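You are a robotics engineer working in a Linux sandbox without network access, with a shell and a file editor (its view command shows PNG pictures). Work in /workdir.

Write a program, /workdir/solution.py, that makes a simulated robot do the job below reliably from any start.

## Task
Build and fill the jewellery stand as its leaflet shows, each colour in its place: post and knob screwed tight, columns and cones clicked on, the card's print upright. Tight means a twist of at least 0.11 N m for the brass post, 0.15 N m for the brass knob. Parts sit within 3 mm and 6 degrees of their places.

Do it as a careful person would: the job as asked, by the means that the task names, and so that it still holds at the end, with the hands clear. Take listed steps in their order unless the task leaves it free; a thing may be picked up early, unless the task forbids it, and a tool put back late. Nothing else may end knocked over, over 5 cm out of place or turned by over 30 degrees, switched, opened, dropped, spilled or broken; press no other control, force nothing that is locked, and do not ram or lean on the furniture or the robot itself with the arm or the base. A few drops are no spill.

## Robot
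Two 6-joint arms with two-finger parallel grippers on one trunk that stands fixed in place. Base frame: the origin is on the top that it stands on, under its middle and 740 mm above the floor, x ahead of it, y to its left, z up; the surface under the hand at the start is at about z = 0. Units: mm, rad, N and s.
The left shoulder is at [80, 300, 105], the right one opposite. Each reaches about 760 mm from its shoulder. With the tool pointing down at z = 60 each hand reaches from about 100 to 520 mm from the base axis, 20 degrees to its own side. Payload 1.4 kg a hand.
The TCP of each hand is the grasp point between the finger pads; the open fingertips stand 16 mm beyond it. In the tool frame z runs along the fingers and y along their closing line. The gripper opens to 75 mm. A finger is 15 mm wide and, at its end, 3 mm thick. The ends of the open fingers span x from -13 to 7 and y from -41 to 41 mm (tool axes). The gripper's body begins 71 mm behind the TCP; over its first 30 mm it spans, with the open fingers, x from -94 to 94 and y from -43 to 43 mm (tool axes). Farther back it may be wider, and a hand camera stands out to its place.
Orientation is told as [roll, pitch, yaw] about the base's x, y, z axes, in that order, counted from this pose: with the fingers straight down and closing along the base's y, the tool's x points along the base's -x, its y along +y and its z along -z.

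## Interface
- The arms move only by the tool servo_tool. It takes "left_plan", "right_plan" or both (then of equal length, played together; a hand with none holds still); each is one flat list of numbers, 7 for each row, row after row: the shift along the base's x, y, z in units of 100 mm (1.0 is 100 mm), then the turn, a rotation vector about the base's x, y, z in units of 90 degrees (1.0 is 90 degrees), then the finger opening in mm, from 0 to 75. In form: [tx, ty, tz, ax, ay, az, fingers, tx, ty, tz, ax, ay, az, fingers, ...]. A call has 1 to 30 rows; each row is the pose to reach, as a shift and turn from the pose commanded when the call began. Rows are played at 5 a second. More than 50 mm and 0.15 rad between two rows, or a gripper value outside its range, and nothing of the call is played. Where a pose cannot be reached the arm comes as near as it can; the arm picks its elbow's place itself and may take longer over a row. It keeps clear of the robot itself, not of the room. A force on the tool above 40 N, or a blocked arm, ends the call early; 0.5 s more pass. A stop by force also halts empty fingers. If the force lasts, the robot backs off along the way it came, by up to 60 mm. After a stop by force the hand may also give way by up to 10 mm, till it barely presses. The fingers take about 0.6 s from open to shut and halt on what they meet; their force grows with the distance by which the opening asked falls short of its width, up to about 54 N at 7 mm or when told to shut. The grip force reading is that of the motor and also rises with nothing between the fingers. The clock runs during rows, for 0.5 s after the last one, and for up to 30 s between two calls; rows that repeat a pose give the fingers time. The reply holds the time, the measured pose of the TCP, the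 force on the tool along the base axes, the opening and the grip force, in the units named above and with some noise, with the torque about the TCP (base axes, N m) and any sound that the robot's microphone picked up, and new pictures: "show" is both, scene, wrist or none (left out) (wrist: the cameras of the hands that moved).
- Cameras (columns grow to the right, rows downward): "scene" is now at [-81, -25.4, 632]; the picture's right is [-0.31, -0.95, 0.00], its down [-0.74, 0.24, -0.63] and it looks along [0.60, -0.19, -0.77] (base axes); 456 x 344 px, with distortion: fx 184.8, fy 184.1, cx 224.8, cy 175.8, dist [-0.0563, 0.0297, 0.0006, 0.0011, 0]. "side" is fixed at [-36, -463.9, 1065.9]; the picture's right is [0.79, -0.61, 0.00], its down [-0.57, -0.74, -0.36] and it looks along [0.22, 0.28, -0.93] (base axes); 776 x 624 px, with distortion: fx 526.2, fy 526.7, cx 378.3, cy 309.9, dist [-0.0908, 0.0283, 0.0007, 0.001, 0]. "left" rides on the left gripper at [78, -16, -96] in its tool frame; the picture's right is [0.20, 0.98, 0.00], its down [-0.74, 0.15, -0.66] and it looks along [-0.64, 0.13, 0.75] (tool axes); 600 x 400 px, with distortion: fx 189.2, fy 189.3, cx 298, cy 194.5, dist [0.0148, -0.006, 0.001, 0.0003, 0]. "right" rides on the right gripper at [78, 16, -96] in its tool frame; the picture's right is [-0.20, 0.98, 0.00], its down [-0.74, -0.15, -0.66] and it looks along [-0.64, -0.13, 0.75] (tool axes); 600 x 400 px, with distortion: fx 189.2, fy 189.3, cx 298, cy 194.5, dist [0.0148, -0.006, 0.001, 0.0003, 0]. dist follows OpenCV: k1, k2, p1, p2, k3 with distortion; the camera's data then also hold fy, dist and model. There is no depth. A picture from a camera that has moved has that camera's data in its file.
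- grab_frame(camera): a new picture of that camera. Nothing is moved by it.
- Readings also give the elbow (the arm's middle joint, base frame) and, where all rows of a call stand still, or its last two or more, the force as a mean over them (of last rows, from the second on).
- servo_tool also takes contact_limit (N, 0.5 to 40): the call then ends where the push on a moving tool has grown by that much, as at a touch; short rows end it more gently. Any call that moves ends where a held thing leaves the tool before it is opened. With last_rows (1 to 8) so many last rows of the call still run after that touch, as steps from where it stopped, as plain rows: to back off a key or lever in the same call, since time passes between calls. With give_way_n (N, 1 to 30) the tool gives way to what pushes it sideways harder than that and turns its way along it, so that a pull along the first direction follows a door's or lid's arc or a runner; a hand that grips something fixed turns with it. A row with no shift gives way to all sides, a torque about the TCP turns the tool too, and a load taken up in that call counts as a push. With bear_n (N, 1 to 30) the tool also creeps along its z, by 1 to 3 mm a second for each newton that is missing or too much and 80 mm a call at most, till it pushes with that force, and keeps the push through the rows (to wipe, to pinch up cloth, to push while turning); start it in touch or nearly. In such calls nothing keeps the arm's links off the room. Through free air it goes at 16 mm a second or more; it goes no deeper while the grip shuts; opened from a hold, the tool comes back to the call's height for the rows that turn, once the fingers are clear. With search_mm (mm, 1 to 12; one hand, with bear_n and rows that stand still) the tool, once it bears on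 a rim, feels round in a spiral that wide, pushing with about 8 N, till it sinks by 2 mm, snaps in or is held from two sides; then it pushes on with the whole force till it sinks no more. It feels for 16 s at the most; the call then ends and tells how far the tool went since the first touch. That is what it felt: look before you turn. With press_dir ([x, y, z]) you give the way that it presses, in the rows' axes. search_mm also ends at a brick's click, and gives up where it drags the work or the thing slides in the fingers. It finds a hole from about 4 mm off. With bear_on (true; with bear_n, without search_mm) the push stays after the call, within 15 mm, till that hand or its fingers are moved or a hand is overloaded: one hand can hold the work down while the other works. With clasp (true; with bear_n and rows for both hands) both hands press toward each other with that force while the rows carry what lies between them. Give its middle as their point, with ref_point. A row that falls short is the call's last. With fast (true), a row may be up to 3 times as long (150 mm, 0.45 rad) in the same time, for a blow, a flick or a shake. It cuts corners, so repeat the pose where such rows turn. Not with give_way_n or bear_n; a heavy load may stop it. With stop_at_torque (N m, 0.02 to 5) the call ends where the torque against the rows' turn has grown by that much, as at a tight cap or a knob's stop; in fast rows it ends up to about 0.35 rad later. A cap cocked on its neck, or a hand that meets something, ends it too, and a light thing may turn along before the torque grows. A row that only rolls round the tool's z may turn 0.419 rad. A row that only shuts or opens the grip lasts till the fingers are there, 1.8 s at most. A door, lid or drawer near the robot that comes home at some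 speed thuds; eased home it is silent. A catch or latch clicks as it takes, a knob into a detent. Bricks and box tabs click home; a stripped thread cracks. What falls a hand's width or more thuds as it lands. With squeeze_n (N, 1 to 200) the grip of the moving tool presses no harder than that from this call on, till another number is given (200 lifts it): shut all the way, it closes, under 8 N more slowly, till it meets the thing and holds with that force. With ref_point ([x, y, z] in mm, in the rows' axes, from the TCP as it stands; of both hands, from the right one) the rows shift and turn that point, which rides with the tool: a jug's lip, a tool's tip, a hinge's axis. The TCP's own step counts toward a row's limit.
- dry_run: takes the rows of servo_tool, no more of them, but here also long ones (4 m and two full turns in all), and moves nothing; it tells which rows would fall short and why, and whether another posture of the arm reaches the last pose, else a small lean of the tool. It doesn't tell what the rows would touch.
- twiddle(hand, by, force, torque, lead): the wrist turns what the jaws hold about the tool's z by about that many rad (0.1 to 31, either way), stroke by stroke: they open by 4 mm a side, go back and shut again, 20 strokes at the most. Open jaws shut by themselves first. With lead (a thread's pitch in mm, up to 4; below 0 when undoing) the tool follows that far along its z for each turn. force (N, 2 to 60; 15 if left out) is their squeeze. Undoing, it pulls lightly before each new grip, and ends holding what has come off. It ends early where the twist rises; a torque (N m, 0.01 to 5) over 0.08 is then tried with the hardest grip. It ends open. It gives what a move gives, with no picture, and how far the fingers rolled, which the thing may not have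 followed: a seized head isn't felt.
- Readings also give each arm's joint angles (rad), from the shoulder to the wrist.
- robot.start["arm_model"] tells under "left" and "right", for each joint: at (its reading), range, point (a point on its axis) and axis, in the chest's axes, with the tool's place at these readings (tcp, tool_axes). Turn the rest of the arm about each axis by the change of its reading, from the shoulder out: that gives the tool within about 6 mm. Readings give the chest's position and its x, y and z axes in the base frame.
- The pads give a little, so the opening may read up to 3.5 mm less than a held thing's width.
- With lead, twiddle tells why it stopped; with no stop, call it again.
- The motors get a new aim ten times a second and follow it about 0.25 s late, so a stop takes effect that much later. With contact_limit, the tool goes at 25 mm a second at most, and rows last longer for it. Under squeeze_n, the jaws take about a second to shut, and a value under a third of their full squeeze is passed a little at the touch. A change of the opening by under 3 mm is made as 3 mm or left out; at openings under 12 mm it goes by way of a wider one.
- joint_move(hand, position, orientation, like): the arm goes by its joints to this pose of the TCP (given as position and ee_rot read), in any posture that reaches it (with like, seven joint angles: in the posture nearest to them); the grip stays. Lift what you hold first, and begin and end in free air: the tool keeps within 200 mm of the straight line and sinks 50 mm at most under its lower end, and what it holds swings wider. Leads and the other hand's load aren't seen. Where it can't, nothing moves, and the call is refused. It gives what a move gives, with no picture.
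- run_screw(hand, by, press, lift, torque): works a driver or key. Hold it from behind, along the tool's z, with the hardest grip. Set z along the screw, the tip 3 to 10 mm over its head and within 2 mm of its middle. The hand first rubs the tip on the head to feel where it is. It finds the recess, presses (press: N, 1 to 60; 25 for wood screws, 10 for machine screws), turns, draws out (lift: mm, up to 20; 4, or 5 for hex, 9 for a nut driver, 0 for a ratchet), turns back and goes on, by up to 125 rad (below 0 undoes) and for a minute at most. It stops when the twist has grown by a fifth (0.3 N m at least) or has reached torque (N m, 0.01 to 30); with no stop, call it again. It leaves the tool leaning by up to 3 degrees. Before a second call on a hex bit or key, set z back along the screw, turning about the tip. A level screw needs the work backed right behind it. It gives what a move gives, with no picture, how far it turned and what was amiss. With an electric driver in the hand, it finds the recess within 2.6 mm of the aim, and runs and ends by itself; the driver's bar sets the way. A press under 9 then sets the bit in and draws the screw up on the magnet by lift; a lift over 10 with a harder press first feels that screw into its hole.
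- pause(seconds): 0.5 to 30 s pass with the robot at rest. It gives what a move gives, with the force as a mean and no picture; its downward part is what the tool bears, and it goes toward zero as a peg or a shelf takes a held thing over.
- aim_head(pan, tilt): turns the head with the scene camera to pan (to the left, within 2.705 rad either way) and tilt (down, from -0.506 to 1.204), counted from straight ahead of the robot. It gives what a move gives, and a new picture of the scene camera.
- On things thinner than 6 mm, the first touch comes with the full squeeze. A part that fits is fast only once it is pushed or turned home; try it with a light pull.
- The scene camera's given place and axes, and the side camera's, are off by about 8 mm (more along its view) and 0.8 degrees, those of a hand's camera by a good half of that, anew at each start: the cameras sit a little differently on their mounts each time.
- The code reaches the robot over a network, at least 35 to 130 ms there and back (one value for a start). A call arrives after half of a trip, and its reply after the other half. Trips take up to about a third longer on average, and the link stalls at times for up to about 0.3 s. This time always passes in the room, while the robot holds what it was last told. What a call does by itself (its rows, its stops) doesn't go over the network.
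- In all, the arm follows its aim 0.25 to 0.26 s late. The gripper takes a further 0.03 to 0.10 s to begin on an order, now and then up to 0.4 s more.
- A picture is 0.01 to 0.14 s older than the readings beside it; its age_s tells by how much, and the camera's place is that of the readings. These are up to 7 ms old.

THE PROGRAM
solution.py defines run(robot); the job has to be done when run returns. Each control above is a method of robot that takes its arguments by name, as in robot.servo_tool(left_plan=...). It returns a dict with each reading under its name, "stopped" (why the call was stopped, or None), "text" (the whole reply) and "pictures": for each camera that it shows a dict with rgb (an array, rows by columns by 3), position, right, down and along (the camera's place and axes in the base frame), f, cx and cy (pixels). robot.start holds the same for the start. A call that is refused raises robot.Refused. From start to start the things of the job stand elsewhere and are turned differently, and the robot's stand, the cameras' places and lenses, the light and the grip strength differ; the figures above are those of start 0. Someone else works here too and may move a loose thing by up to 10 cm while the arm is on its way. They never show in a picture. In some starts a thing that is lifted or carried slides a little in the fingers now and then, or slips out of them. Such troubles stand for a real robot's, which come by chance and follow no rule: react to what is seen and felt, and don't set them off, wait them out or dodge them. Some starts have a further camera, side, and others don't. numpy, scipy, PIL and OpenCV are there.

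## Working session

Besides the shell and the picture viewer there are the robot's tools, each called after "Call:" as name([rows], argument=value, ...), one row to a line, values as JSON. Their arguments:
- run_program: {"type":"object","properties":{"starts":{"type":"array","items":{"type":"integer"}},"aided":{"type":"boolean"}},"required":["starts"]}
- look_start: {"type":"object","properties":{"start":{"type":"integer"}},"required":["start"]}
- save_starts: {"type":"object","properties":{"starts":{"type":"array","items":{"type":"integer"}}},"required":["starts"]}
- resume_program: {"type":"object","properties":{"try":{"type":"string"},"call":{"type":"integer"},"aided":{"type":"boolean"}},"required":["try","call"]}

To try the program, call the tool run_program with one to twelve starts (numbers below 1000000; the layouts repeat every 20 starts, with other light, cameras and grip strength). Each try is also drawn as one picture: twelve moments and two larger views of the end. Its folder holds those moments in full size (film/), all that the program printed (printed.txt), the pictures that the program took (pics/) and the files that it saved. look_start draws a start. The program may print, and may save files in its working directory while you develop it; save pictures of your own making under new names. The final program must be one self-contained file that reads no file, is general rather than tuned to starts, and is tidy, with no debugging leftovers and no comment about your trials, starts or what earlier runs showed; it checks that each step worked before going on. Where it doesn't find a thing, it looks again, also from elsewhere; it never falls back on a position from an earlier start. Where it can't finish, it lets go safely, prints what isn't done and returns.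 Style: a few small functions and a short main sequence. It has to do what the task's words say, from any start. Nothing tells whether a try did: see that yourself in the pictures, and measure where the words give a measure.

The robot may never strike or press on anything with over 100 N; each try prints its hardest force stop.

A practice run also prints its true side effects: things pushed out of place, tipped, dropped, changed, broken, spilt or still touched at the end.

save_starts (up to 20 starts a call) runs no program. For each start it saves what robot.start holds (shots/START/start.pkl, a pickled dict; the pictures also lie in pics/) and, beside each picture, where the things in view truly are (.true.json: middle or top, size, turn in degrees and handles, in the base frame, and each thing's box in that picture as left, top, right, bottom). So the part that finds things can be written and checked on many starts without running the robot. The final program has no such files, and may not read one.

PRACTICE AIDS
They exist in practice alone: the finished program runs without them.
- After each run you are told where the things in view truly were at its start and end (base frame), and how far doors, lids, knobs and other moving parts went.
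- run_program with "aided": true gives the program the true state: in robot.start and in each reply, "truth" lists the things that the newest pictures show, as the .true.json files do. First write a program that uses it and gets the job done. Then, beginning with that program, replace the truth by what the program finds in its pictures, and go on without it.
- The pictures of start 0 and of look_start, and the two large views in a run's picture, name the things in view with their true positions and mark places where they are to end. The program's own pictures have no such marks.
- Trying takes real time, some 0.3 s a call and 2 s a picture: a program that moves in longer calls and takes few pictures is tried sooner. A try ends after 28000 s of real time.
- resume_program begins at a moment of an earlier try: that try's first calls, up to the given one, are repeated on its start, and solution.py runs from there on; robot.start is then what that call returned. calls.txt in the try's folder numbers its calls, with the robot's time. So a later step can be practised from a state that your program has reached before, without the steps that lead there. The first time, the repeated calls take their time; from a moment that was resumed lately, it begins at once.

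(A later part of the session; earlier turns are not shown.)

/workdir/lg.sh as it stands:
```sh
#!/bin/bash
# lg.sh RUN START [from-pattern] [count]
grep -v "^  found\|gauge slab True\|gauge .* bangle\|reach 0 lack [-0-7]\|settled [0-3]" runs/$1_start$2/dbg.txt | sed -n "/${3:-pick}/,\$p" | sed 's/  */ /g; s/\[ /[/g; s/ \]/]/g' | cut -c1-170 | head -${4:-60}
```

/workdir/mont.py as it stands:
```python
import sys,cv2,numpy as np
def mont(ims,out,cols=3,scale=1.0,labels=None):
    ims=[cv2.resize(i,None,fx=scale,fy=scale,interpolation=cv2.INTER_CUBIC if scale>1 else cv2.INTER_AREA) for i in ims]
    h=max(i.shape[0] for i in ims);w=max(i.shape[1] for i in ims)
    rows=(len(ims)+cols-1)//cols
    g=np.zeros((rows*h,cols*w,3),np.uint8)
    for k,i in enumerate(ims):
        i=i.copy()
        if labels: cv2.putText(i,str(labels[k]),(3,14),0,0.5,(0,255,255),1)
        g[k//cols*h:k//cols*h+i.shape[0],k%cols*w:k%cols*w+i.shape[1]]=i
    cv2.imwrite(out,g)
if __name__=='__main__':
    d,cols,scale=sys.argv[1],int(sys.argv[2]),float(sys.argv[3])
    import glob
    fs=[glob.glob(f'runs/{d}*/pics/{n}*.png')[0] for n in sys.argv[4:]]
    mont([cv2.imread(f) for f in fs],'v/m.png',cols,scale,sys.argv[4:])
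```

```bash
cd /workdir; cat src/f_cell.py
```

```text
# ---------------------------------------------------------------- the workplace

TABLE = (vec(40, -750), vec(660, 380))
LOOKOUTS = [vec(x, y, 0) for y in (-630, -460, -280, -100, 60, 220) for x in (170, 340, 510)]
# Looks for calibration, as turn, lean and height of the camera.
ROUND_THE_BASE = [(0, 0.3, 300), (-0.9, 0.15, 250), (-1.4, 0.35, 230), (0, 0, 240), (1.4, 0.35, 230), (0.8, 0.15, 250)]
ROUND_THE_BANGLES = [(0, 0.3, 320), (-0.9, 0.3, 260), (0.9, 0.3, 260), (0, 0.15, 220)]


def robot_parts():
    parts = [Thing("mast", Lathe([(45, 0), (45, 50), (25, 50), (25, 600)]), "black")]
    for y in (300, -300):
        parts += [Thing("plate", Block(72, 200, 0, 8), None, (60, y, 0)),
                  Thing("shoulder", Lathe([(42, 0), (42, 130)]), "black", (60, y, 0))]
    return parts


class Cell:
    """What is known of the table: the base with what is built on it, the loose parts and the fixtures."""

    def __init__(self, robot):
        self.robot, self.left, self.right = robot, Arm(robot, "left"), Arm(robot, "right")
        self.built, self.loose, self.fixtures = bare_base(), kit(), robot_parts()
        self.gauge, self.arm = Gauge([self.right, self.left]), self.left
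        self.hover = 0.0    # the height from which the working hand has come down

    def things(self, without=None):
        stand = [piece.carried(self.gauge.base) for piece in self.built] if self.gauge.base else []
        return stand + [thing for part in self.loose if part is not without for thing in part.things()] + self.fixtures

    def part_at(self, piece):
        """The loose part that was last seen about the place of this piece of the stand, if any."""
        spot = apply(self.gauge.base, piece.pose[0])
        return next((part for part in self.loose if part.piece(piece.name) and part.pose
                     and np.linalg.norm(level(part.pose[0] - spot)) < 15), None)

    def take(self, part, piece):
        part.pieces.remove(piece)
        if not part.pieces:
            self.loose.remove(part)

    def give_back(self, arm, dropped=False):
        """Counts the part that an arm held as loose again: where it stands, or about where it has fallen."""
        position, R = arm.held.carried(arm.pose).pose
        part = Part(arm.held.at(ORIGIN), pose=(level(position) if dropped else position, about(2, yaw_of(R))))
        part.handled, part.dropped, arm.held = True, dropped, None
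        self.loose.insert(0, part)
        return part

    # ------------------------------------------------------------ moving

    def arm_for(self, spot):
        return self.left if spot[1] > 0 and np.linalg.norm(spot - self.right.foot) > 450 else self.right

    def use(self, arm):
        """Makes this arm the working one; the other goes out of its way."""
        if arm is not self.arm:
            self.park()
        self.arm = arm

    def park(self):
        yaw = 0.3 if self.arm is self.left else -1.0
        self.reach([(self.arm.foot + about(2, yaw) @ vec(260, 0, 215), hand_axes(yaw, 0.5))])

    def reach(self, stances, rise=0.0, **options):
        """Travels to rise above the first of these tool poses that is open to the robot, and returns that pose."""
        arm, things, stances, self.hover = self.arm, self.things(), list(itertools.islice(stances, 80)), 0.0
        for tolerated, stance in itertools.product((8, 100), stances):
            near = [thing.top for part in self.loose for thing in part.things()
                    if min(np.linalg.norm(thing.pose[0] - pose[0]) for pose in (stance, arm.pose)) < 280]
            corners, lack = route(arm, lifted(stance, rise), things, max(near, default=0) + 12)
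            inward = stance[0] - 6 * unit(level(stance[0] - arm.foot)), stance[1]
            beyond = arm.joints_for(stacked([lifted(inward, rise), inward, stance]))
            if lack < tolerated and arm.can_go(corners, beyond):
                say("  reach", [s is stance for s in stances].index(True), "lack %.0f" % lack, stance[0], "yaw %.2f lean %.2f" % heading(stance[1]), "top %.0f" % forward(np.array(corners))[0][:, 2].max()) #D
                arm.follow(corners, **options)
                self.hover = stance[0][2] + rise
                return stance
        raise Trouble("the arm finds no way")

    def withdraw(self, **options):
        """Lifts the hand straight back to the height from which it came down."""
        pose = self.arm.pose
        self.arm.slide(lifted(pose, max(self.hover - pose[0][2], 0)), pace=10, **options)

    def look(self, arm, spot, turn=0.0, lean=0.15, height=280.0):
        self.use(arm)
        self.reach(viewpoints(arm, spot, self.things(), turn, lean, height), show="wrist")
        return arm.view()

    # ------------------------------------------------------------ the base

    def guess_base(self):
        """Finds the base roughly with the head's camera, and returns that view."""
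        view = View(self.robot.grab_frame(camera="scene")["pictures"]["scene"])
        poses = scan(view, self.built[0], *TABLE, np.radians(np.arange(-138, -41, 6)))
        fits = [Fit(view, self.built, pose, spread(10, 10, 1e-3, 1e-5, 1e-5, 0.08)) for pose in poses]
        if not fits:
            raise Trouble("the base is not in sight")
        self.gauge.guess_base(max(fits, key=lambda fit: fit.matched.sum()).pose)
        return view

    def find_leaflet(self, view):
        leaflet = Thing("leaflet", LEAFLET, "light", (0, 0, 137), about(2, -np.pi / 2) @ about(0, np.pi / 3))
        poses = scan(view, leaflet, vec(450, -500), vec(800, 100), np.radians([-9, -6, -3, 0, 3, 6, 9]), 2)
        fits = [Fit(view, [leaflet.at(ORIGIN)], pose, spread(10, 10, 3, 0.01, 0.02, 0.05)) for pose in poses]
        self.fixtures += [leaflet.at(fit.pose) for fit in fits if fit.share > 0.6][:1]

    def sight_base(self, view, others=()):
        """The base's pose as the view shows it, judged by the pieces that have no play."""
        firm = [piece for piece in self.built if piece.shape not in (DISH, KNOB, BANGLE, RING, CARD)]
        cover = [piece.carried(self.gauge.base) for piece in self.built if piece not in firm]
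        return self.gauge.measure(view, firm, cover + list(others))

    def check_base(self):
        """Makes sure of the base's place, and finds it anew if it has been moved."""
        for turn in (0, 0.7, -0.7):
            if self.sight_base(self.look(self.right, self.gauge.base[0], turn, 0.3, 320)):
                return
            self.park()
            self.guess_base()
        raise Trouble("the base is not in sight")

    # ------------------------------------------------------------ the loose parts

    def survey(self):
        """Calibrates the right arm on the base and the left one on the bangles, and finds the loose parts."""
        for arm in (self.right, self.left):
            arm.follow([raised(arm, arm.pose, 200)])
        self.find_leaflet(self.guess_base())
        unseen = Thing("unseen parts", Block(640, 1160, 0, 90), None, (360, -200, 0))
        self.fixtures.append(unseen)
        try:
            views = [self.look(self.right, self.gauge.base[0], *angle) for angle in ROUND_THE_BASE]
            views += [self.look(self.right, vec(x, y, 0), height=320)
                      for x, y in ((170, -430), (300, -630), (480, -480), (320, 20))]
        finally:
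            self.fixtures.remove(unseen)
        self.right.fit_mount(views)
        if sum(bool(self.sight_base(view)) for view in views[:len(ROUND_THE_BASE)]) < 4:
            raise Trouble("the right arm could not be calibrated")
        self.search(views)
        bangles = [part for part in self.loose if part.found and part.pieces[0].shape is BANGLE]
        views = [self.look(self.left, vec(320, 50, 0), *angle) for angle in ROUND_THE_BANGLES]
        views += [self.look(self.left, vec(x, y, 0), height=300) for x, y in ((180, 120), (450, 180))]
        self.left.fit_mount(views)
        for view, part in itertools.product(views, bangles):
            self.gauge.measure(view, part.pieces, self.things(part), part.pose)
        self.search(views)

    def sightings(self, view, part):
        """Fits of a part at the places where the view seems to show it."""
        first, others = part.pieces[0], self.things(part)
        yaws = np.radians(np.arange(0, 360, 10)) if isinstance(first.shape, Block) else np.zeros(1)
        for floor in (0, TOP) if part.dropped else (0,):
            for pose, turn in itertools.product(scan(view, first.at(lifted(ORIGIN, floor)), *TABLE, yaws[:18]), yaws[::18]):
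                pose = pose[0], about(2, turn) @ pose[1]
                fit = Fit(view, part.pieces, pose, spread(4, 4, 1, 0.004, 0.004, 0.08), others)
                refuted = sum(np.linalg.norm(fit.pose[0] - phantom) < 20 for phantom in part.phantoms) > 1
                crowded = min(thing.distance(fit.pose[0] + UP * 4) for thing in others) < min(first.shape.radius, 35) - 8
                if fit.share > 0.55 and not (refuted or crowded) and share_in_view(view, first.at(fit.pose), others) > 0.4:
                    yield fit

    def search(self, views):
        """Looks in these views for every part whose place is unknown."""
        for view in views:
            view.pose = view.arm.camera_at(view)
            keep("search", view, things=self.things()) #D
        for part in self.loose:
            if not part.found:
                fits = [fit for view in views for fit in self.sightings(view, part)]
                if fits:
                    part.pose, part.found = max(fits, key=lambda fit: fit.evidence).pose, True
                    say("  found", part.pieces[0].name, part.pose[0], [(round(f.evidence), round(f.share, 2), round(np.linalg.norm(f.pose[0] - part.pose[0]))) for f in sorted(fits, key=lambda f: -f.evidence)[:4]]) #D

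    def sight(self, view, part, doubt):
        """Corrects a part's pose, known within doubt mm, from a view; tells whether the part was there."""
        tilt = 0.05 if part.dropped else 0.004
        fit = locate(view, part.pieces, part.pose, spread(doubt, doubt, min(doubt, 3), tilt, tilt, doubt / 200), self.things(part))
        if doubt < 10 or fit.share < 0.4: say("  sight", part.pieces[0].name, fit.matched, fit.open, fit.change * SC) #D
        if doubt < 10 or fit.share < 0.4: keep("sight", view, pieces=part.pieces, pose=part.pose, doubt=doubt, others=self.things(part)) #D
        if fit.share < 0.4:
            part.lose()
        else:
            part.pose = fit.pose
        return part.found

    def review(self, view):
        """Brings the loose parts up to date from a view."""
        for part in self.loose:
            if part.found and np.linalg.norm(part.pose[0] - view.pose[0]) < 430:
                if share_in_view(view, part.things()[0], self.things(part)) > 0.6:
                    self.sight(view, part, 10)
        if not all(part.found for part in self.loose):
            self.search([view])

    def find(self, name):
        """A loose part with a piece of this name, just seen by the arm that is to take it."""
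        parts = [part for part in self.loose if part.piece(name)]
        last = next((part.pose for part in parts if part.pose), self.arm.pose)[0]
        spots = sorted(LOOKOUTS, key=lambda spot: np.linalg.norm(spot - last))
        for turn, lookout in itertools.product((0, 0.8), [level(last)] + spots):
            for _ in range(3):
                part = next((part for part in parts if part.found), None)
                spot = part.piece(name).carried(part.pose).pose[0] if part else lookout
                self.review(self.look(self.arm_for(spot), spot, turn))
                if part and part.found and np.linalg.norm(part.piece(name).carried(part.pose).pose[0] - spot) < 25:
                    return part
                if not part and not any(part.found for part in parts):
                    break
        for part in parts:
            part.phantoms.clear()
        raise Trouble(f"the {name} is not to be found")
```

```bash
cd /workdir; cat src/g_hand.py src/z_main.py
```

```text
# ---------------------------------------------------------------- taking and letting go

class Grip:
    """How a kind of part is held.

    The pads meet it at this height, where it is width thick, and the fingertips go depth below that.
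    The fingers come to it with this opening.
    """

    def __init__(self, height, depth, width, opening):
        self.height, self.depth, self.width, self.opening = height, depth, width, opening

    def tool(self, foot, yaw, lean):
        """The tool's pose on a part that stands at foot."""
        R = hand_axes(yaw, lean)
        pad = UP * (16 - (self.depth - 6 * abs(np.sin(lean))) / np.cos(lean))
        return foot + UP * self.height - R @ pad, R


GRIPS = {POST: Grip(87, 14, 21.6, 50), DISH: Grip(10, 8, 72, 75), KNOB: Grip(24, 13, 25.4, 45),
         COLUMN: Grip(50, 16, 49.4, 75), BANGLE: Grip(8, 6.5, 70, 75), CONE: Grip(22, 8.5, 13.4, 40),
         RING: Grip(5, 3.8, 23, 42), CARD: Grip(36, 10, 3, 24)}
LEANS = np.arange(-6, 8) * 0.1
BEST_LEAN = 0.2    # puts the fingertips straight under the wrist, so that pressing does not bend it


def yaws_for(thing):
    return yaw_of(thing.pose[1]) + vec(0, np.pi) if thing.shape is CARD else np.radians(np.arange(0, 360, 15))


def rise_over(thing):
    """How far the hand has to be above its grip on a thing for the fingertips to be level with the top."""
    grip = GRIPS[thing.shape]
    return thing.shape.height - grip.height + grip.depth


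def costs_on(cell, arm, thing, poses, rise):
    """The stance costs of tool poses on a thing; the thing and what it rests on are no obstacles."""
    obstacles = [other for other in cell.things() if other.distance(thing.pose[0]) > 5]
    return stance_costs(arm, poses, rise, GRIPS[thing.shape].opening, obstacles)


def grips_on(cell, arm, thing, rise):
    """All tool poses that grip a standing thing, and their costs by lean and yaw."""
    grip = GRIPS[thing.shape]
    poses = [grip.tool(thing.pose[0], yaw, lean) for lean in LEANS for yaw in yaws_for(thing)]
    costs = costs_on(cell, arm, thing, poses, rise).reshape(len(LEANS), -1)
    return poses, costs + 3 * np.abs(LEANS - BEST_LEAN)[:, None]


def tool_for(held, seat, yaw):
    """The tool pose, heading about along yaw, that stands the held part upright on a seat."""
    axis = held.pose[1][:, 2]
    R = hand_axes(yaw, np.arctan2(-axis[0], -axis[2]))
    R = rot(np.cross(R @ axis, seat[1][:, 2])) @ R
    if held.shape is CARD:
        R = about(2, wrap(2 * (yaw_of(seat[1]) - yaw_of(R @ held.pose[1]))) / 2) @ R
    return seat[0] - R @ held.pose[0], R


def ways_to_stand(cell, seat, rise):
    """The tool poses that stand the held part on a seat, the best first."""
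    thing = cell.arm.held.at(seat)
    poses = [tool_for(cell.arm.held, seat, yaw) for yaw in yaws_for(thing)]
    return ranked(poses, costs_on(cell, cell.arm, thing, poses, rise))


def sight_held(cell, view):
    """Finds how the part sits in the hand, and whether it has slid."""
    arm = view.arm
    tool = compose(view.pose, inverse(arm.mount))
    axes = np.kron(np.eye(2), tool[1])
    near, far = (axes @ spread(1.5 * k, 0.5, 1.5 * k, 0.012, 0.03 * k, 0.012) @ axes.T for k in (1, 3))
    fit, wide = Fit(view, [arm.gripped], tool, near, cell.things()), locate(view, [arm.gripped], tool, far, cell.things())
    slid = wide.share > max(0.6, fit.share + 0.25) and wide.matched[0] > fit.matched[0] + 8
    keep("held", view, pieces=[arm.gripped], pose=tool, doubt=near, others=cell.things()) #D
    say("  held", fit.matched, fit.open, axes.T @ fit.change * SC, "SLID" * int(slid), wide.matched, axes.T @ wide.change * SC, "w", arm.width) #D
    if slid or fit.matched[0] > 10:
        arm.held = arm.gripped.carried(compose(inverse(tool), (wide if slid else fit).pose))
    if slid:
        arm.gripped = arm.held


def close_in(cell, part, piece, stance):
    """Goes by sight from above a piece down to the grip on it. Returns the piece as it stands."""
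    arm, grip, (yaw, lean) = cell.arm, GRIPS[piece.shape], heading(stance[1])
    above = rise_over(piece) + 4
    for doubt in (6, 2):
        if not cell.sight(arm.view(), part, doubt):
            raise Trouble(f"the {piece.name} is not where it was")
        thing = piece.carried(part.pose)
        if piece.shape is CARD:
            yaw += wrap(2 * (yaw_of(thing.pose[1]) - yaw)) / 2
        stance = grip.tool(thing.pose[0], yaw, lean)
        arm.slide(lifted(stance, above), pace=10, show="wrist" if doubt > 2 else "none")
    arm.settle(lifted(stance, above), within=float(np.clip((grip.opening - grip.width) / 6, 0.6, 1.2)))
    arm.slide(stance, pace=6, touch=True)
    if np.linalg.norm(arm.miss(stance)) > 2:
        arm.slide(stance, pace=6, touch=True)
    say("  down", arm.miss(stance) @ stance[1], brief(arm.reply, arm.side)) #D
    if arm.miss(stance)[2] > 4:
        raise Trouble(f"the fingers do not get down beside the {piece.name}")
    return thing


def pick(cell, step):
    """Takes up the part for a step, if possible with a grip that also suits its place."""
    part = cell.find(step.piece.name)
    arm, piece = cell.arm, part.piece(step.piece.name)
    thing, grip = piece.carried(part.pose), GRIPS[piece.shape]
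    rise = max(rise_over(thing) + 10, step.rise * (part is cell.part_at(step.piece)))
    poses, costs = grips_on(cell, arm, thing, rise)
    if arm is cell.right:
        later = grips_on(cell, arm, step.piece.carried(cell.gauge.base), step.rise)[1]
        costs += np.minimum(later.min(1, keepdims=True), 30)
    say("pick", piece.name, arm.side, thing.pose[0], "cost %.1f" % costs.min(), "t%.0f" % arm.reply["time"]) #D
    if costs.min() >= 100:
        part.lose()
    arm.opening = grip.opening
    thing = close_in(cell, part, piece, cell.reach(ranked(poses, costs.ravel()), rise, show="wrist"))
    position = apply(inverse(arm.pose), thing.pose[0]) * [1, 0, 1]
    taken = piece.at((position, hand_axes(0, heading(arm.pose[1])[1]).T))
    arm.grip(0, squeeze_n=200)
    say("  shut", brief(arm.reply, arm.side)) #D
    if not max(grip.width - 4.5, 0.8) < arm.width < grip.width + 2:
        arm.grip(grip.opening)
        raise Trouble(f"the fingers have not got the {piece.name}")
    arm.held = arm.gripped = taken
    cell.take(part, piece)
    cell.withdraw(show="wrist")
    sight_held(cell, arm.view())


def sink(arm, stance, top, bottom):
    """Lowers the held part, in small steps near these two heights above a pose, till it is held up.

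    Returns the height that it has come to.
    """
    reached = np.inf
    for height in np.arange(top - 3, bottom - 10, -3.0):
        if not bottom + 8 < height < top - 13:
            arm.slide(lifted(stance, height), pace=5, touch=True)
            before, reached = reached, arm.miss(stance, arm.held.pose[0])[2]
            say("    sink %.1f %.1f" % (height, reached), arm.reply[arm.side + "_force"]) #D
            if reached > max(before - 1, height + 2.5):
                break
    return reached


def let_go(cell):
    """Opens the hand on a part that stands, and lifts it clear."""
    arm = cell.arm
    arm.relax()
    part = cell.give_back(arm)
    arm.grip(GRIPS[part.pieces[0].shape].opening)
    cell.withdraw(show="wrist")


def set_aside(cell):
    """Stands the held part on a free spot of the table that is handy for the right arm."""
    arm, things = cell.arm, cell.things()
    spots = np.array(list(itertools.product(np.arange(140, 460, 15), np.arange(-600, 120, 15), [0.0])))
    gaps = np.min([thing.distance(spots + UP * 5) for thing in things], 0) - arm.held.shape.radius
    strain = sum(np.abs(np.linalg.norm(spots - each.foot, axis=1) - 290) ** 2 for each in {arm, cell.right}) / 100
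    costs = strain + 4 * np.maximum(45 - gaps, 0) + np.linalg.norm(spots - arm.pose[0], axis=1) / 10 + 1e4 * (gaps < 12)
    seats = [(spot, about(2, np.arctan2(*(spot - arm.foot)[1::-1]))) for spot in spots[np.argsort(costs)[:12]]]
    say("aside", arm.held.name, arm.side, seats[0][0], "gap %.0f" % gaps[np.argmin(costs)]) #D
    stance = cell.reach((pose for seat in seats for pose in ways_to_stand(cell, seat, 25)[:3]), 25, show="wrist")
    sight_held(cell, arm.view())
    yaw = heading(stance[1])[0]
    stance = tool_for(arm.held, (level(apply(stance, arm.held.pose[0])), about(2, yaw)), yaw)
    sink(arm, stance, 14, -6)
    let_go(cell)


# ---------------------------------------------------------------- the job

def recover(cell):
    """After trouble, gets the hand empty and clear and makes sure of the base."""
    arm = cell.arm
    arm.relax()
    if arm.held and arm.width < 0.8:
        say("DROPPED", arm.held.name, arm.pose[0]) #D
        cell.give_back(arm, dropped=True)
    if not arm.held and arm.opening == 0:
        arm.grip(min(arm.width + 20, 75))
    cell.withdraw()
    if arm is cell.right and cell.gauge.base:
        cell.check_base()
    if arm.held and arm.held.shape is not CARD:
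        set_aside(cell)


def persist(cell, action, *arguments, attempts=7):
    """Does an action, and again after trouble."""
    for attempt in range(attempts):
        try:
            if attempt:
                recover(cell)
            return action(cell, *arguments)
        except (Trouble, cell.robot.Refused) as trouble:
            say("TROUBLE", repr(trouble)[:300], "t%.0f" % cell.arm.reply["time"]) #D
            reason = str(trouble)
    raise Trouble(reason)


def finish(cell):
    """Leaves the hands empty and clear of the work."""
    if cell.arm.held or cell.arm.opening == 0:
        recover(cell)
    if cell.arm.held:
        set_aside(cell)
    cell.withdraw()
    cell.park()


def run(robot):
    cell, steps = Cell(robot), leaflet_steps()
    try:
        persist(cell, Cell.survey, attempts=3)
        while steps:
            persist(cell, assemble, steps[0])
            steps.pop(0)
    except Trouble as trouble:
        print(f"Stopped: {trouble}. Not done: {', '.join(step.piece.name for step in steps)}.")
    with contextlib.suppress(Trouble):
        persist(cell, finish, attempts=3)
    say("END", len(steps), "t%.0f" % cell.arm.reply["time"], "cpu %.0f" % __import__("time").process_time()) #D
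```

```bash
cd /workdir; cat src/h_steps.py; cat vw.py
```

```text
# ---------------------------------------------------------------- the leaflet's steps

THREAD, CLICK = "thread", "click"
# Where to try, forward and to the left, till a part goes onto its peg; the first try is meant to miss.
NUDGES = [(0, 5), (0, 0), (-1.5, 0), (1.5, 0), (0, 1.5), (0, -1.5), (0, 0), (-3, 0), (3, 0),
          (-1.5, 2), (1.5, -2), (1.5, 2), (-1.5, -2), (-4.5, 0), (4.5, 0)]


class Step:
    """A part and its place on the base.

    peg is the height of what it goes over there, and rest how high it stays till its fastening is made.
    """

    def __init__(self, name, place, peg, rest=0.0, fastening=None):
        self.piece = next(part.piece(name) for part in kit() if part.piece(name)).at((place, EYE))
        self.peg, self.rise, self.rest, self.fastening = peg, peg + 12, rest, fastening


def leaflet_steps():
    steps = [Step("post", POST_PLACE, 10.4, 3.9, THREAD), Step("dish", POST_PLACE + UP * 89.7, 14),
             Step("knob", POST_PLACE + UP * 92.7, 11, 6, THREAD)]
    steps += [Step("column", place, 19.5, 4, CLICK) for place in COLUMN_PLACES]
    for height, colours in ((0, ("red", "blue")), (16, ("yellow", "white")), (32, ("green", "purple"))):
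        steps += [Step(colour + " bangle", place + UP * height, 81.5 - height) for colour, place in zip(colours, COLUMN_PLACES)]
    steps += [Step("cone", place, 7.9, 4, CLICK) for place in CONE_PLACES]
    steps += [Step(colour + " ring", place + UP * 10.5, 33.5) for colour, place in zip(("gold", "pink", "teal"), CONE_PLACES)]
    return steps + [Step("card", CARD_PLACE, 11.4)]


def fetch(cell, step):
    """Gets the part into the right hand, by way of the table if its first grip does not suit its place.

    Returns the tool poses that put it there.
    """
    for _ in range(3):
        if not cell.arm.held:
            pick(cell, step)
        stances = cell.arm is cell.right and ways_to_stand(cell, compose(cell.gauge.base, step.piece.pose), step.rise)
        if stances:
            return stances
        set_aside(cell)
    raise Trouble(f"no grip on the {step.piece.name} suits its place")


def aim(cell, step, stance, felt=0.0):
    """Corrects the tool pose that has the held part on its place, from the newest picture of both.

    A picture leaves the distance in doubt: felt is how much higher than it shows the part has met its place.
    """
    arm = cell.right
    view = arm.view()
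    base = cell.sight_base(view, [arm.held.carried(arm.pose)])
    if not base:
        raise Trouble("the base is not where it was")
    sight_held(cell, view)
    position, R = tool_for(arm.held, compose(base, step.piece.pose), heading(stance[1])[0])
    ray = R @ (arm.mount[0] - arm.held.pose[0])
    return position + felt * ray / ray[2], R


def engage(cell, step, stance):
    """Feels for the top of the peg, and then for the way onto it. Returns the corrected pose for the place."""
    arm, felt = cell.right, 0.0
    tried = stance = aim(cell, step, stance)
    for nudge in NUDGES:
        arm.slide(lifted(tried, step.peg + 4), pace=8, show="wrist")
        stance = aim(cell, step, stance, felt)
        tried = stance[0] + about(2, heading(stance[1])[0]) @ vec(*nudge, 0), stance[1]
        arm.settle(lifted(tried, step.peg + 3), arm.held.pose[0])
        height = sink(arm, tried, step.peg, step.rest) + 1
        say("  peck", nudge, "at", arm.miss(stance, arm.held.pose[0]) @ about(2, heading(stance[1])[0]), "depth %.1f felt %.1f" % (step.peg - height, felt), brief(arm.reply)) #D
        if nudge is NUDGES[0] or height > step.peg + 2:
            felt += np.clip(height - step.peg, -5, 5)
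            tried = lifted(tried, np.clip(height - step.peg, -2, 5))
        elif height < step.rest + min(0.5 * (step.peg - step.rest), 4):
            return stance
    raise Trouble(f"the {step.piece.name} does not go on")


def lay(cell, step, stance):
    """Lowers the held hoop over its column or cone, and centres it there."""
    arm = cell.right
    arm.slide(lifted(aim(cell, step, stance), step.peg + 4), pace=8, show="wrist")
    stance = aim(cell, step, stance)
    arm.settle(lifted(stance, step.peg + 3), arm.held.pose[0], 1.5)
    felt = sink(arm, stance, step.peg, 0) + 1
    say("  laid", arm.miss(stance, arm.held.pose[0]), brief(arm.reply)) #D
    if felt > 8:
        raise Trouble(f"the {step.piece.name} does not go down")
    if step.piece.shape is BANGLE:
        arm.slide(lifted(stance, felt + 3), pace=8, show="wrist")
        stance = aim(cell, step, stance, felt)
        arm.settle(lifted(stance, 1.5), arm.held.pose[0])
        say("  centred", arm.miss(stance, arm.held.pose[0]), brief(arm.reply)) #D


def click_on(arm, stance, clicks):
    """Presses the held part down, harder and harder, till the arm has heard more clicks or it withstands a light pull."""
    foot = arm.held.pose[0]
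    for force in (15, 21, 27, 33):
        if arm.clicks == clicks:
            arm.exert(arm.joints_for(stance), foot, force)
            say("  press", force, arm.miss(stance, foot), brief(arm.reply)) #D
    if arm.clicks == clicks:
        arm.exert(arm.joints_for(stance), foot, -10)
        say("  pull", arm.miss(stance, foot), brief(arm.reply)) #D
        if arm.miss(stance, foot)[2] > 3:
            raise Trouble(f"the {arm.held.name} does not click on")


def put(cell, step):
    """Fetches the part and leaves it on its place, or on its thread."""
    stances = fetch(cell, step)
    say("put", step.piece.name, "t%.0f" % cell.right.reply["time"]) #D
    stance = cell.reach(stances, step.rise, show="wrist")
    clicks = cell.right.clicks
    stance = (lay if step.piece.shape in (BANGLE, RING) else engage)(cell, step, stance)
    if step.fastening == CLICK:
        click_on(cell.right, stance, clicks)
    let_go(cell)


def sight_placed(cell, step, view):
    """The fit of a part about its place in a view, or None if it is not to be seen there."""
    base = cell.sight_base(view, [step.piece.carried(cell.gauge.base)])
    if not base:
        return None
    sideways, upward = (2, 0.4) if step.piece.shape in (BANGLE, RING) else (0.5, 3)
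    doubt = spread(sideways, sideways, upward, 0.01, 0.01, 0.02)
    fit = locate(view, [step.piece.at(ORIGIN)], compose(base, step.piece.pose), doubt, [t.carried(base) for t in cell.built])
    say("  placed", step.piece.name, fit.matched, fit.open, np.kron(np.eye(2), base[1]).T @ fit.change * SC) #D
    keep("placed", view, pieces=[step.piece.at(ORIGIN)], pose=compose(base, step.piece.pose), doubt=doubt, others=[t.carried(base) for t in cell.built]) #D
    return fit if fit.share > 0.4 and fit.matched[0] > 12 else None


def card_in_slot(cell, view):
    """Whether a view from the front shows the card in its slot: it hides the far rail and not the near one."""
    base = cell.sight_base(view, [Thing("card", CARD, "light", CARD_PLACE).carried(cell.gauge.base)])
    if not base or (apply(inverse(base), view.pose[0]) - CARD_PLACE)[1] > -50:
        return False
    near, far = ([CARD_PLACE + (x, y, z) for x in range(-15, 16, 3)] for y, z in ((-6.8, 7), (5, 11)))
    near, far = (sample(view.likeness("brass"), view.project(apply(base, rail))).mean() for rail in (near, far))
    say("  rails", near, far) #D
    return near - far > 0.4


def in_place(cell, step, raised=0.0):
    """Whether the part stands on its place, or no more than raised above it. It looks from elsewhere before it says no."""
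    spot = apply(cell.gauge.base, step.piece.pose[0])
    for turn in (None, 0.5, -0.5):
        view = cell.right.view() if turn is None else cell.look(cell.right, spot, turn, 0.3, spot[2] + 170)
        if step.piece.shape is CARD:
            right = card_in_slot(cell, view)
        else:
            fit = sight_placed(cell, step, view)
            right = fit and np.hypot(*fit.change[:2]) < 2.4 and fit.change[2] < raised + 2.7
        if right:
            return True
    return False


def widest_stroke(cell, thing):
    """The lean and the yaws, in clockwise order, of the widest turn that the hand can make round a thing."""
    arm, foot, strokes = cell.right, thing.pose[0], []
    yaws = np.arctan2(*(foot - arm.foot)[1::-1]) + np.arange(1.65, -1.66, -0.1)
    for lean in (0, 0.1, 0.2, 0.3):
        costs = costs_on(cell, arm, thing, [GRIPS[thing.shape].tool(foot, yaw, lean) for yaw in yaws], 0)
        barred = np.r_[-1, np.flatnonzero(costs >= 100), len(yaws)]
        widest = np.argmax(np.diff(barred))
        strokes.append((lean, yaws[barred[widest] + 1:barred[widest + 1]]))
    return max(strokes, key=lambda stroke: len(stroke[1]))


def withstands_twist(arm):
    """Twists the gripped part on, well beyond the twist asked for plus the wrist's friction; tells whether it is tight."""
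    arm.relax()
    arm.grip(0, squeeze_n=200)
    for _ in range(8):
        before = arm.q[5]
        twist = arm.exert(arm.q, torque=0.6)[arm.side + "_moment"][2]
        say("  twist", "%.0f" % ((arm.q[5] - before) * 1e3), brief(arm.reply)) #D
        if not 0.008 < arm.q[5] - before < 0.036:
            break
    return twist > 0.3


def tighten(cell, step):
    """Screws down the part that stands on its thread, stroke by stroke, till it is tight."""
    arm, grip = cell.right, GRIPS[step.piece.shape]
    thing = step.piece.carried(lifted(cell.gauge.base, step.rest))
    lean, yaws = widest_stroke(cell, thing)
    say("tighten", step.piece.name, lean, len(yaws), "t%.0f" % arm.reply["time"]) #D
    if len(yaws) < 8:
        raise Trouble(f"there is no room to turn the {thing.name}")

    def stroke(foot):
        return arm.joints_for(stacked([grip.tool(foot, yaw, lean) for yaw in yaws]))

    foot, rise, arm.opening = thing.pose[0], rise_over(thing) + 6, grip.opening
    poses, costs = grips_on(cell, arm, thing, rise)
    arm.slide(cell.reach(ranked(poses, costs.ravel()), rise), pace=10)
    for _ in range(900 // len(yaws)):
        arm.follow(stroke(foot)[np.argmin(np.abs(stroke(foot) - arm.q).sum(1))::-1], show="wrist")
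        fit = sight_placed(cell, step, arm.view())
        foot = fit.pose[0] if fit else foot
        arm.settle(grip.tool(foot, yaws[0], lean), within=1.2)
        arm.grip(0, squeeze_n=28)
        if abs(arm.width - grip.width) > 4.5:
            arm.grip(grip.opening)
            raise Trouble(f"the fingers have not got the {thing.name}")
        stopped = arm.follow(stroke(foot - UP * 1.5)[1:], touch=True, stop_at_torque=0.15)["stopped"]
        say("  stroke", arm.miss(grip.tool(foot, heading(arm.pose[1])[0], lean)), "%.2f" % (yaws[0] - heading(arm.pose[1])[0]), brief(arm.reply)) #D
        tight = (stopped or not fit or fit.change[2] < 1.2) and withstands_twist(arm)
        arm.relax()
        arm.grip(grip.opening)
        if tight:
            return cell.withdraw(show="wrist")
    raise Trouble(f"the {thing.name} does not get tight")


def assemble(cell, step):
    """Does one step of the leaflet, or what an earlier attempt has left of it."""
    loose = step.rest if step.fastening == THREAD else 0
    if not (cell.part_at(step.piece) and in_place(cell, step, loose)):
        put(cell, step)
        if not in_place(cell, step, loose):
            raise Trouble(f"the {step.piece.name} is not on its place")
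    if step.fastening == THREAD:
        tighten(cell, step)
        if not in_place(cell, step):
            raise Trouble(f"the {step.piece.name} is not screwed right down")
    cell.loose.remove(cell.part_at(step.piece))
    cell.built.append(step.piece)
import lib, pickle, glob, sys
from lib import *
from mont import mont
def unflat(x):
    if isinstance(x, tuple) and len(x) == 5 and isinstance(x[0], str):
        return Thing(x[1], getattr(lib, x[2][0]) if x[2] else OTHER[x[1]], x[3], *x[4])
    return [unflat(y) for y in x] if isinstance(x, list) else x
OTHER = {t.name: t.shape for t in robot_parts()}; OTHER['unseen parts'] = Block(1, 1, 0, 1)
def views(run, n):
    out, f = [], open(f'runs/{run}_start{n}/views.pkl', 'rb')
    while True:
        try: tag, t, pic, pose, free, k = pickle.load(f)
        except EOFError: return out
        pic['rgb'] = cv2.imdecode(pic['rgb'], 1); v = View(pic, pose); v.free = cv2.imdecode(free, 0).astype(np.float32)
        v.tag, v.t, v.k = tag, t, {a: unflat(b) for a, b in k.items()}
        v.name = v.k['pieces'][0].name if 'pieces' in v.k else ''
        out.append(v)
def crop(v, sets, z=4, size=110, at=None, gain=1.0):
    """sets: list of (things, colour)"""
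    t = sets[0][0][0]
    c = v.project(apply(t.pose, UP * t.shape.height / 2)) if at is None else at
    x0, y0 = int(np.clip(c[0] - size / 2, 0, 600 - size)), int(np.clip(c[1] - size / 2, 0, 400 - size))
    im = cv2.resize(np.uint8(np.clip(v.picture['rgb'][y0:y0 + size, x0:x0 + size, ::-1] * gain, 0, 255)), None, fx=z, fy=z, interpolation=cv2.INTER_CUBIC)
    for things, col in sets:
        for t in things:
            for a in v.project(t.outline(v.pose[0], 2.5)[0]):
                if abs(a).max() < 2000: cv2.circle(im, tuple(np.round((a - [x0, y0] + .5) * z - .5).astype(int)), 1, col, -1)
    return im
def show(V, z=4, size=110, cols=3, fit=True):
    ims = []
    for v in V:
        k = v.k; sets = [([p.carried(k['pose']) for p in k['pieces']], (0, 0, 255))]
        if fit:
            d = k['doubt'] if np.ndim(k['doubt']) else spread(k['doubt'], k['doubt'], min(k['doubt'], 3), .004, .004, k['doubt'] / 200)
            f = locate(v, k['pieces'], k['pose'], d, k['others']); sets.append(([p.carried(f.pose) for p in k['pieces']], (0, 255, 0)))
        ims.append(crop(v, sets, z, size))
    mont(ims, 'v/m.png', cols, 1, ['%s %s t%.0f' % (v.tag, v.name, v.t) for v in V])
if __name__ == '__main__':
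    run, n, tag, name = sys.argv[1:5]; a = [int(x) for x in sys.argv[5:]] + [0, 6, 4, 110, 3, 1][len(sys.argv) - 5:]
    V = [v for v in views(run, n) if v.tag == tag and name in v.name]
    print(len(V)); show(V[a[0]:a[1]], a[2], a[3], a[4], a[5])
```

```bash
cd /workdir; ./lg.sh 015 10 "pick knob" 22; echo; ./lg.sh 015 6 "pick knob" 14; echo; ./lg.sh 015 11 "pick knob" 72; grep "found knob\|found gold" runs/015_start{10,6,11}/dbg.txt | cut -c1-200
```

```text
pick knob right [177.6 -424.8 0.4] cost 0.0 t371
 reach 1 lack 0 [177.4 -424. 28.3] yaw -1.31 lean 0.20 top 105
 sight knob [31] [101] [0.3 0.8 1.3 -0. 0. 0.]
TROUBLE Trouble('the knob is not where it was') t374
pick knob right [177.6 -422.6 4.1] cost 0.0 t386
 reach 1 lack 0 [177.4 -421.8 32.] yaw -1.31 lean 0.20 top 105
 sight knob [40] [101] [-0. -1.1 -1.9 0. 0.5 -0.]
TROUBLE Trouble('the knob is not where it was') t388
 reach 1 lack -15 [151.8 -291.2 122.6] yaw -0.12 lean 0.15 top 123
 STOP t401 F[0.7, -2.0, 1.6] M[0.07, -0.05, 0.06] w45.1 f0 right hand out of reach, approached as far as the arm can: row 7 (row 7: the arm would meet the robot's body; s
 sight purple bangle [118] [342] [-1.1 1.8 11.1 0.7 -4.4 -2.]
TROUBLE Trouble('the knob is not to be found') t518
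 reach 1 lack -15 [151.8 -291.2 122.6] yaw -0.12 lean 0.15 top 123
pick knob right [177.7 -423.4 4.] cost 0.0 t577
 sight knob [22] [103] [-0.7 1.4 0.2 -0. 0.2 0.]
TROUBLE Trouble('the knob is not where it was') t579
FAILED knob the knob is not where it was
pick column right [450.6 -432.4 0.7] cost 0.1 t584
 sight column [197] [219] [0.8 0.6 0.9 4.4 0.7 0.4]
 sight column [196] [217] [-1.1 1.1 -0.5 2.8 1.7 -0.1]
 down [-0.2 0.7 -1.] t594 F[0.5, -0.3, 2.1] M[0.03, 0.08, 0.03] w75.1 f0 
 shut t596 F[-1.0, 0.3, 4.5] M[-0.07, 0.09, 0.04] w48.6 f55 

pick knob left [306.1 144.8 -3.] cost 0.0 t396
 sight knob [26] [74] [0.3 -2.7 -2.5 -0.3 0.2 0.]
TROUBLE Trouble('the knob is not where it was') t399
TROUBLE Trouble('the knob is not to be found') t522
 sight knob [31] [109] [-1.7 -2.2 1.3 0. 0.1 0.]
 sight knob [24] [107] [-2.5 -1.1 0.9 -0. 0.2 0.]
 sight holder [71 34] [175 89] [0.3 3.5 -0.5 -0.2 0.3 80.6]
TROUBLE Trouble('the knob is not to be found') t665
 sight knob [27] [109] [3.5 -0.2 1.1 -0.1 0.2 0.]
 sight knob [32] [109] [3.7 -0.4 -0.3 0.1 0.3 -0.]
TROUBLE Trouble('the knob is not to be found') t800
FAILED knob the knob is not to be found
pick column right [439.8 -345.4 0.8] cost 0.1 t807
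 sight column [205] [221] [-1.2 1.7 -1.6 0.2 2. -1.5]

pick knob right [229.6 -498.3 -2.1] cost 0.0 t354
 sight knob [65] [103] [0.1 1.1 -0.2 -0.9 0.4 0.]
 sight knob [58] [103] [-0.9 0.5 1. -0.1 0.2 -0.]
 down [-0.2 0.5 -0.7] t361 F[-0.2, -0.3, 2.2] M[0.05, 0.06, 0.09] w44.9 f0 
 shut t362 F[-2.3, 0.6, 3.3] M[0.01, -0.03, 0.05] w24.6 f51 
 held [37] [41] [-0.8 -0.3 -0.7 5.2 -6.7 -0.9] [37] [-0.7 -0.3 -0.9 5.1 -10.8 -0.8] w 24.6
put knob t364
 STOP t366 F[0.1, -0.5, -0.7] M[-0.01, 0.0, -0.02] w0.0 f34 heard: thud stopped in row 5 (right hand): the held thing left the tool; the commanded pose is now the measure
TROUBLE Trouble('stopped in row 5 (right hand): the held thing left the tool; the commanded pose is now the measured one') t367
DROPPED knob [265.4 -471. 203.6]
 sight knob [0] [105] [0. 0. 0. 0. 0. 0.]
pick knob right [238.4 -535.3 16.3] cost 0.0 t377
 sight knob [41] [101] [-1. 4.1 2.5 -28.6 48.5 1.2]
 sight knob [39] [103] [-1.4 1. -0.4 -40.1 60.3 0.2]
TROUBLE Trouble('the knob is not where it was') t380
pick knob right [244. -545.7 -2.4] cost 0.0 t397
 sight knob [40] [103] [-0.5 -1.2 -2. -37.3 103.6 2.9]
TROUBLE Trouble('the knob is not where it was') t399
pick knob right [245.6 -546.4 -2.8] cost 0.0 t409
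 sight knob [47] [103] [-1.5 -1.7 -3.3 -48.4 109.5 2.2]
 sight knob [42] [103] [-1.2 0.6 1.6 -1.1 11.5 0.]
 down [0.7 -0.7 -1.1] t415 F[1.1, 1.9, 2.1] M[0.06, -0.03, -0.01] w44.9 f0 
 shut t417 F[0.4, 0.9, 2.3] M[0.03, -0.02, -0.04] w24.6 f52 
 held [12] [43] [2.2 -1.4 0.1 19.6 16.2 -3.2] [20] [6.3 -1.1 -6.2 12.8 138.9 -3.1] w 24.6
put knob t418
 held [21] [40] [1.3 -1.4 0.7 17.9 29.5 -2.9] [23] [2.1 -1.3 -1.7 15.3 148.1 -3.9] w 24.6
 held [22] [39] [1.1 -1.2 1. 16.3 27.4 -2.7] [23] [0.5 -1.2 0.4 15.7 118.4 -3.4] w 24.6
 sink 8.0 7.2 [4.4, 2.6, 1.1]
 sink 5.0 4.5 [-0.7, 0.2, 1.5]
 sink 2.0 2.6 [1.8, 0.9, 4.3]
 sink -1.0 2.0 [1.8, 0.0, 3.5]
 peck (0, 5) at [2.1 4.9 2.] depth 8.0 felt 0.0 t431 F[1.8, 0.0, 3.5] M[-0.05, 0.07, -0.03] w24.6 f51 
 held [19] [31] [1.3 -1.2 0.9 16.4 28. -2.8] [27] [3.5 -1. -4. 10.6 204.5 -3.2] w 24.6
 sink 8.0 9.0 [-0.7, -0.1, 1.0]
 sink 5.0 6.1 [3.2, 0.2, 1.4]
 sink 2.0 6.0 [4.3, 0.4, 3.1]
 peck (0, 0) at [0.7 -0. 6.] depth 4.0 felt -5.0 t438 F[4.3, 0.4, 3.1] M[-0.06, 0.06, -0.06] w24.6 f51 
 placed knob [22] [89] [-1.3 -0.1 11.8 1. -11.3 0.1]
 placed knob [5] [76] [0. -0.2 -4.4 1.3 0.1 0.]
 placed knob [3] [80] [0. 0.1 5.1 -1. 0.1 -0.]
TROUBLE Trouble('the knob is not on its place') t446
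FAILED knob the knob is not on its place
pick column right [436.4 -445.6 2.] cost 0.1 t452
 sight column [219] [219] [0.8 0.8 -0.5 2.6 -2.4 1.6]
 sight column [216] [219] [-0.5 0.3 -0. 0.6 -2. 0.2]
 down [-1.5 0.7 -2.] t461 F[-5.8, 1.6, -0.7] M[-0.03, 0.02, 0.02] w74.9 f0 
 shut t463 F[-5.2, 1.2, 0.2] M[-0.04, 0.02, 0.01] w48.8 f51 
 held [130] [134] [1.1 -0.4 0. 5.2 -1.1 -1.3] [130] [1.3 -0.3 -0.1 5.8 -4.5 -1.4] w 48.8
put column t465
 held [131] [135] [1.3 -0.3 0.1 7.6 -3.1 -1.7] [131] [1.5 -0.2 -0. 8.3 -6.6 -1.8] w 48.8
 held [129] [135] [1.3 -0.3 0.1 7.6 -2.4 -1.7] [131] [1.5 -0.2 -0. 8.1 -5.6 -1.8] w 48.8
 sink 16.5 20.6 [1.5, 0.8, 7.1]
 sink 13.5 20.4 [2.8, 0.9, 9.0]
 peck (0, 5) at [0.2 5.7 20.4] depth -1.9 felt 0.0 t475 F[2.8, 0.9, 9.0] M[-0.1, 0.12, 0.06] w48.8 f51 
 held [128] [135] [1.3 -0.3 0.1 7.7 -3.9 -1.7] [128] [1.6 -0.2 -0.1 8.4 -8.2 -1.8] w 48.8
 sink 16.5 18.1 [-0.5, 1.2, 2.1]
 sink 13.5 13.2 [5.7, 2.3, -0.1]
 sink 10.5 13.0 [3.4, 2.3, 0.3]
 sink 7.5 9.8 [4.6, 0.9, 1.1]
 sink 4.5 4.7 [-0.5, -1.8, 1.0]
 sink 1.5 2.9 [0.7, 0.2, 2.0]
 sink -1.5 0.7 [1.3, -0.3, 1.7]
 sink -4.5 -0.6 [1.5, -0.4, 5.6]
 peck (0, 0) at [0.2 0.4 -0.6] depth 19.1 felt 1.9 t487 F[1.5, -0.4, 5.6] M[0.02, 0.12, 0.04] w48.8 f51 
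 press 15 [-0.7 0. -1.9] t489 F[-0.7, -0.9, 11.0] M[0.03, 0.02, 0.0] w48.8 f51 
 press 21 [-1.1 -0.9 -2.9] t491 F[0.4, 0.5, 17.5] M[-0.01, -0.02, -0.01] w48.8 f51 
 press 27 [-2.9 -1. -5.] t492 F[-0.8, 0.6, 22.2] M[0.14, -0.04, 0.05] w48.8 f50 heard: snap
 placed column [220] [221] [0.3 -0. 0.9 5.6 5.8 0.]
pick column right [448. -547.6 3.9] cost 1.4 t500
 sight column [219] [219] [0.5 -0.6 -1.7 1.5 -1. 1.2]
 sight column [217] [217] [-1.2 -0.1 0.1 1.7 0. 0.]
 down [1. -1.1 -0.7] t509 F[0.4, 0.7, 1.0] M[0.05, 0.04, 0.02] w74.9 f0 
runs/015_start10/dbg.txt:  found knob [ 180.6 -424.3   -0.1] [(30, 0.88, 0), (30, 0.88, 1), (28, 0.96, 1), (14, 1.0, 302)]
runs/015_start10/dbg.txt:  found gold ring [402.2 225.4   0.7] [(13, 0.89, 0), (13, 0.89, 2)]
runs/015_start10/dbg.txt:  found knob [ 176.  -425.5   -0.3] [(15, 0.64, 0)]
runs/015_start10/dbg.txt:  found knob [ 187.5 -429.5   -0.5] [(19, 0.94, 0)]
runs/015_start10/dbg.txt:  found knob [ 178.3 -423.3   -0.2] [(13, 0.68, 0)]
runs/015_start6/dbg.txt:  found knob [ 115.  -407.6   -0.4] [(36, 0.88, 0), (36, 0.95, 7), (31, 0.87, 7), (12, 1.0, 405)]
runs/015_start6/dbg.txt:  found gold ring [314.4 135.7  -0. ] [(17, 0.91, 0)]
runs/015_start6/dbg.txt:  found knob [ 112.7 -406.8   -0.4] [(27, 0.83, 0)]
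runs/015_start6/dbg.txt:  found knob [302.5 116.1  -0.5] [(9, 0.68, 0)]
runs/015_start6/dbg.txt:  found knob [ 117.8 -403.2   -0.3] [(29, 0.76, 0)]
runs/015_start6/dbg.txt:  found knob [ 118.6 -404.    -0.3] [(31, 0.77, 0)]
runs/015_start6/dbg.txt:  found knob [ 113.2 -406.1   -0.4] [(32, 0.88, 0)]
runs/015_start6/dbg.txt:  found knob [ 112.7 -406.6   -0.4] [(42, 1.0, 0)]
runs/015_start6/dbg.txt:  found knob [305.3 126.2  -0.4] [(13, 0.67, 0)]
runs/015_start11/dbg.txt:  found knob [ 233.8 -496.3   -0.2] [(36, 1.0, 0), (34, 0.89, 4), (27, 0.83, 1), (16, 0.9, 6)]
runs/015_start11/dbg.txt:  found gold ring [412.8 198.1  -0.2] [(15, 0.99, 0), (14, 0.91, 6), (14, 0.89, 7), (2, 0.57, 217)]
runs/015_start11/dbg.txt:  found knob [ 237.8 -528.9   17.2] [(18, 0.67, 0), (12, 0.63, 22), (7, 0.57, 1)]
runs/015_start11/dbg.txt:  found knob [ 246.4 -541.9   -0.4] [(8, 0.59, 0)]
runs/015_start11/dbg.txt:  found knob [ 245.4 -546.4   -0.2] [(18, 0.69, 0), (7, 0.57, 20)]
```

```bash
cd /workdir; python3 vw.py 015 10 sight knob 0 6 5 70 3; cp v/m.png v/a.png;  python3 vw.py 015 6 sight knob 0 6 5 70 3; python3 -c "
import cv2,numpy as np
a,b=cv2.imread('v/a.png'),cv2.imread('v/m.png'); w=max(a.shape[1],b.shape[1])
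p=lambda x: np.pad(x,((0,0),(0,w-x.shape[1]),(0,0)))
cv2.imwrite('v/m.png',np.vstack([p(a),p(b)]))"
```

```text
3
7
```

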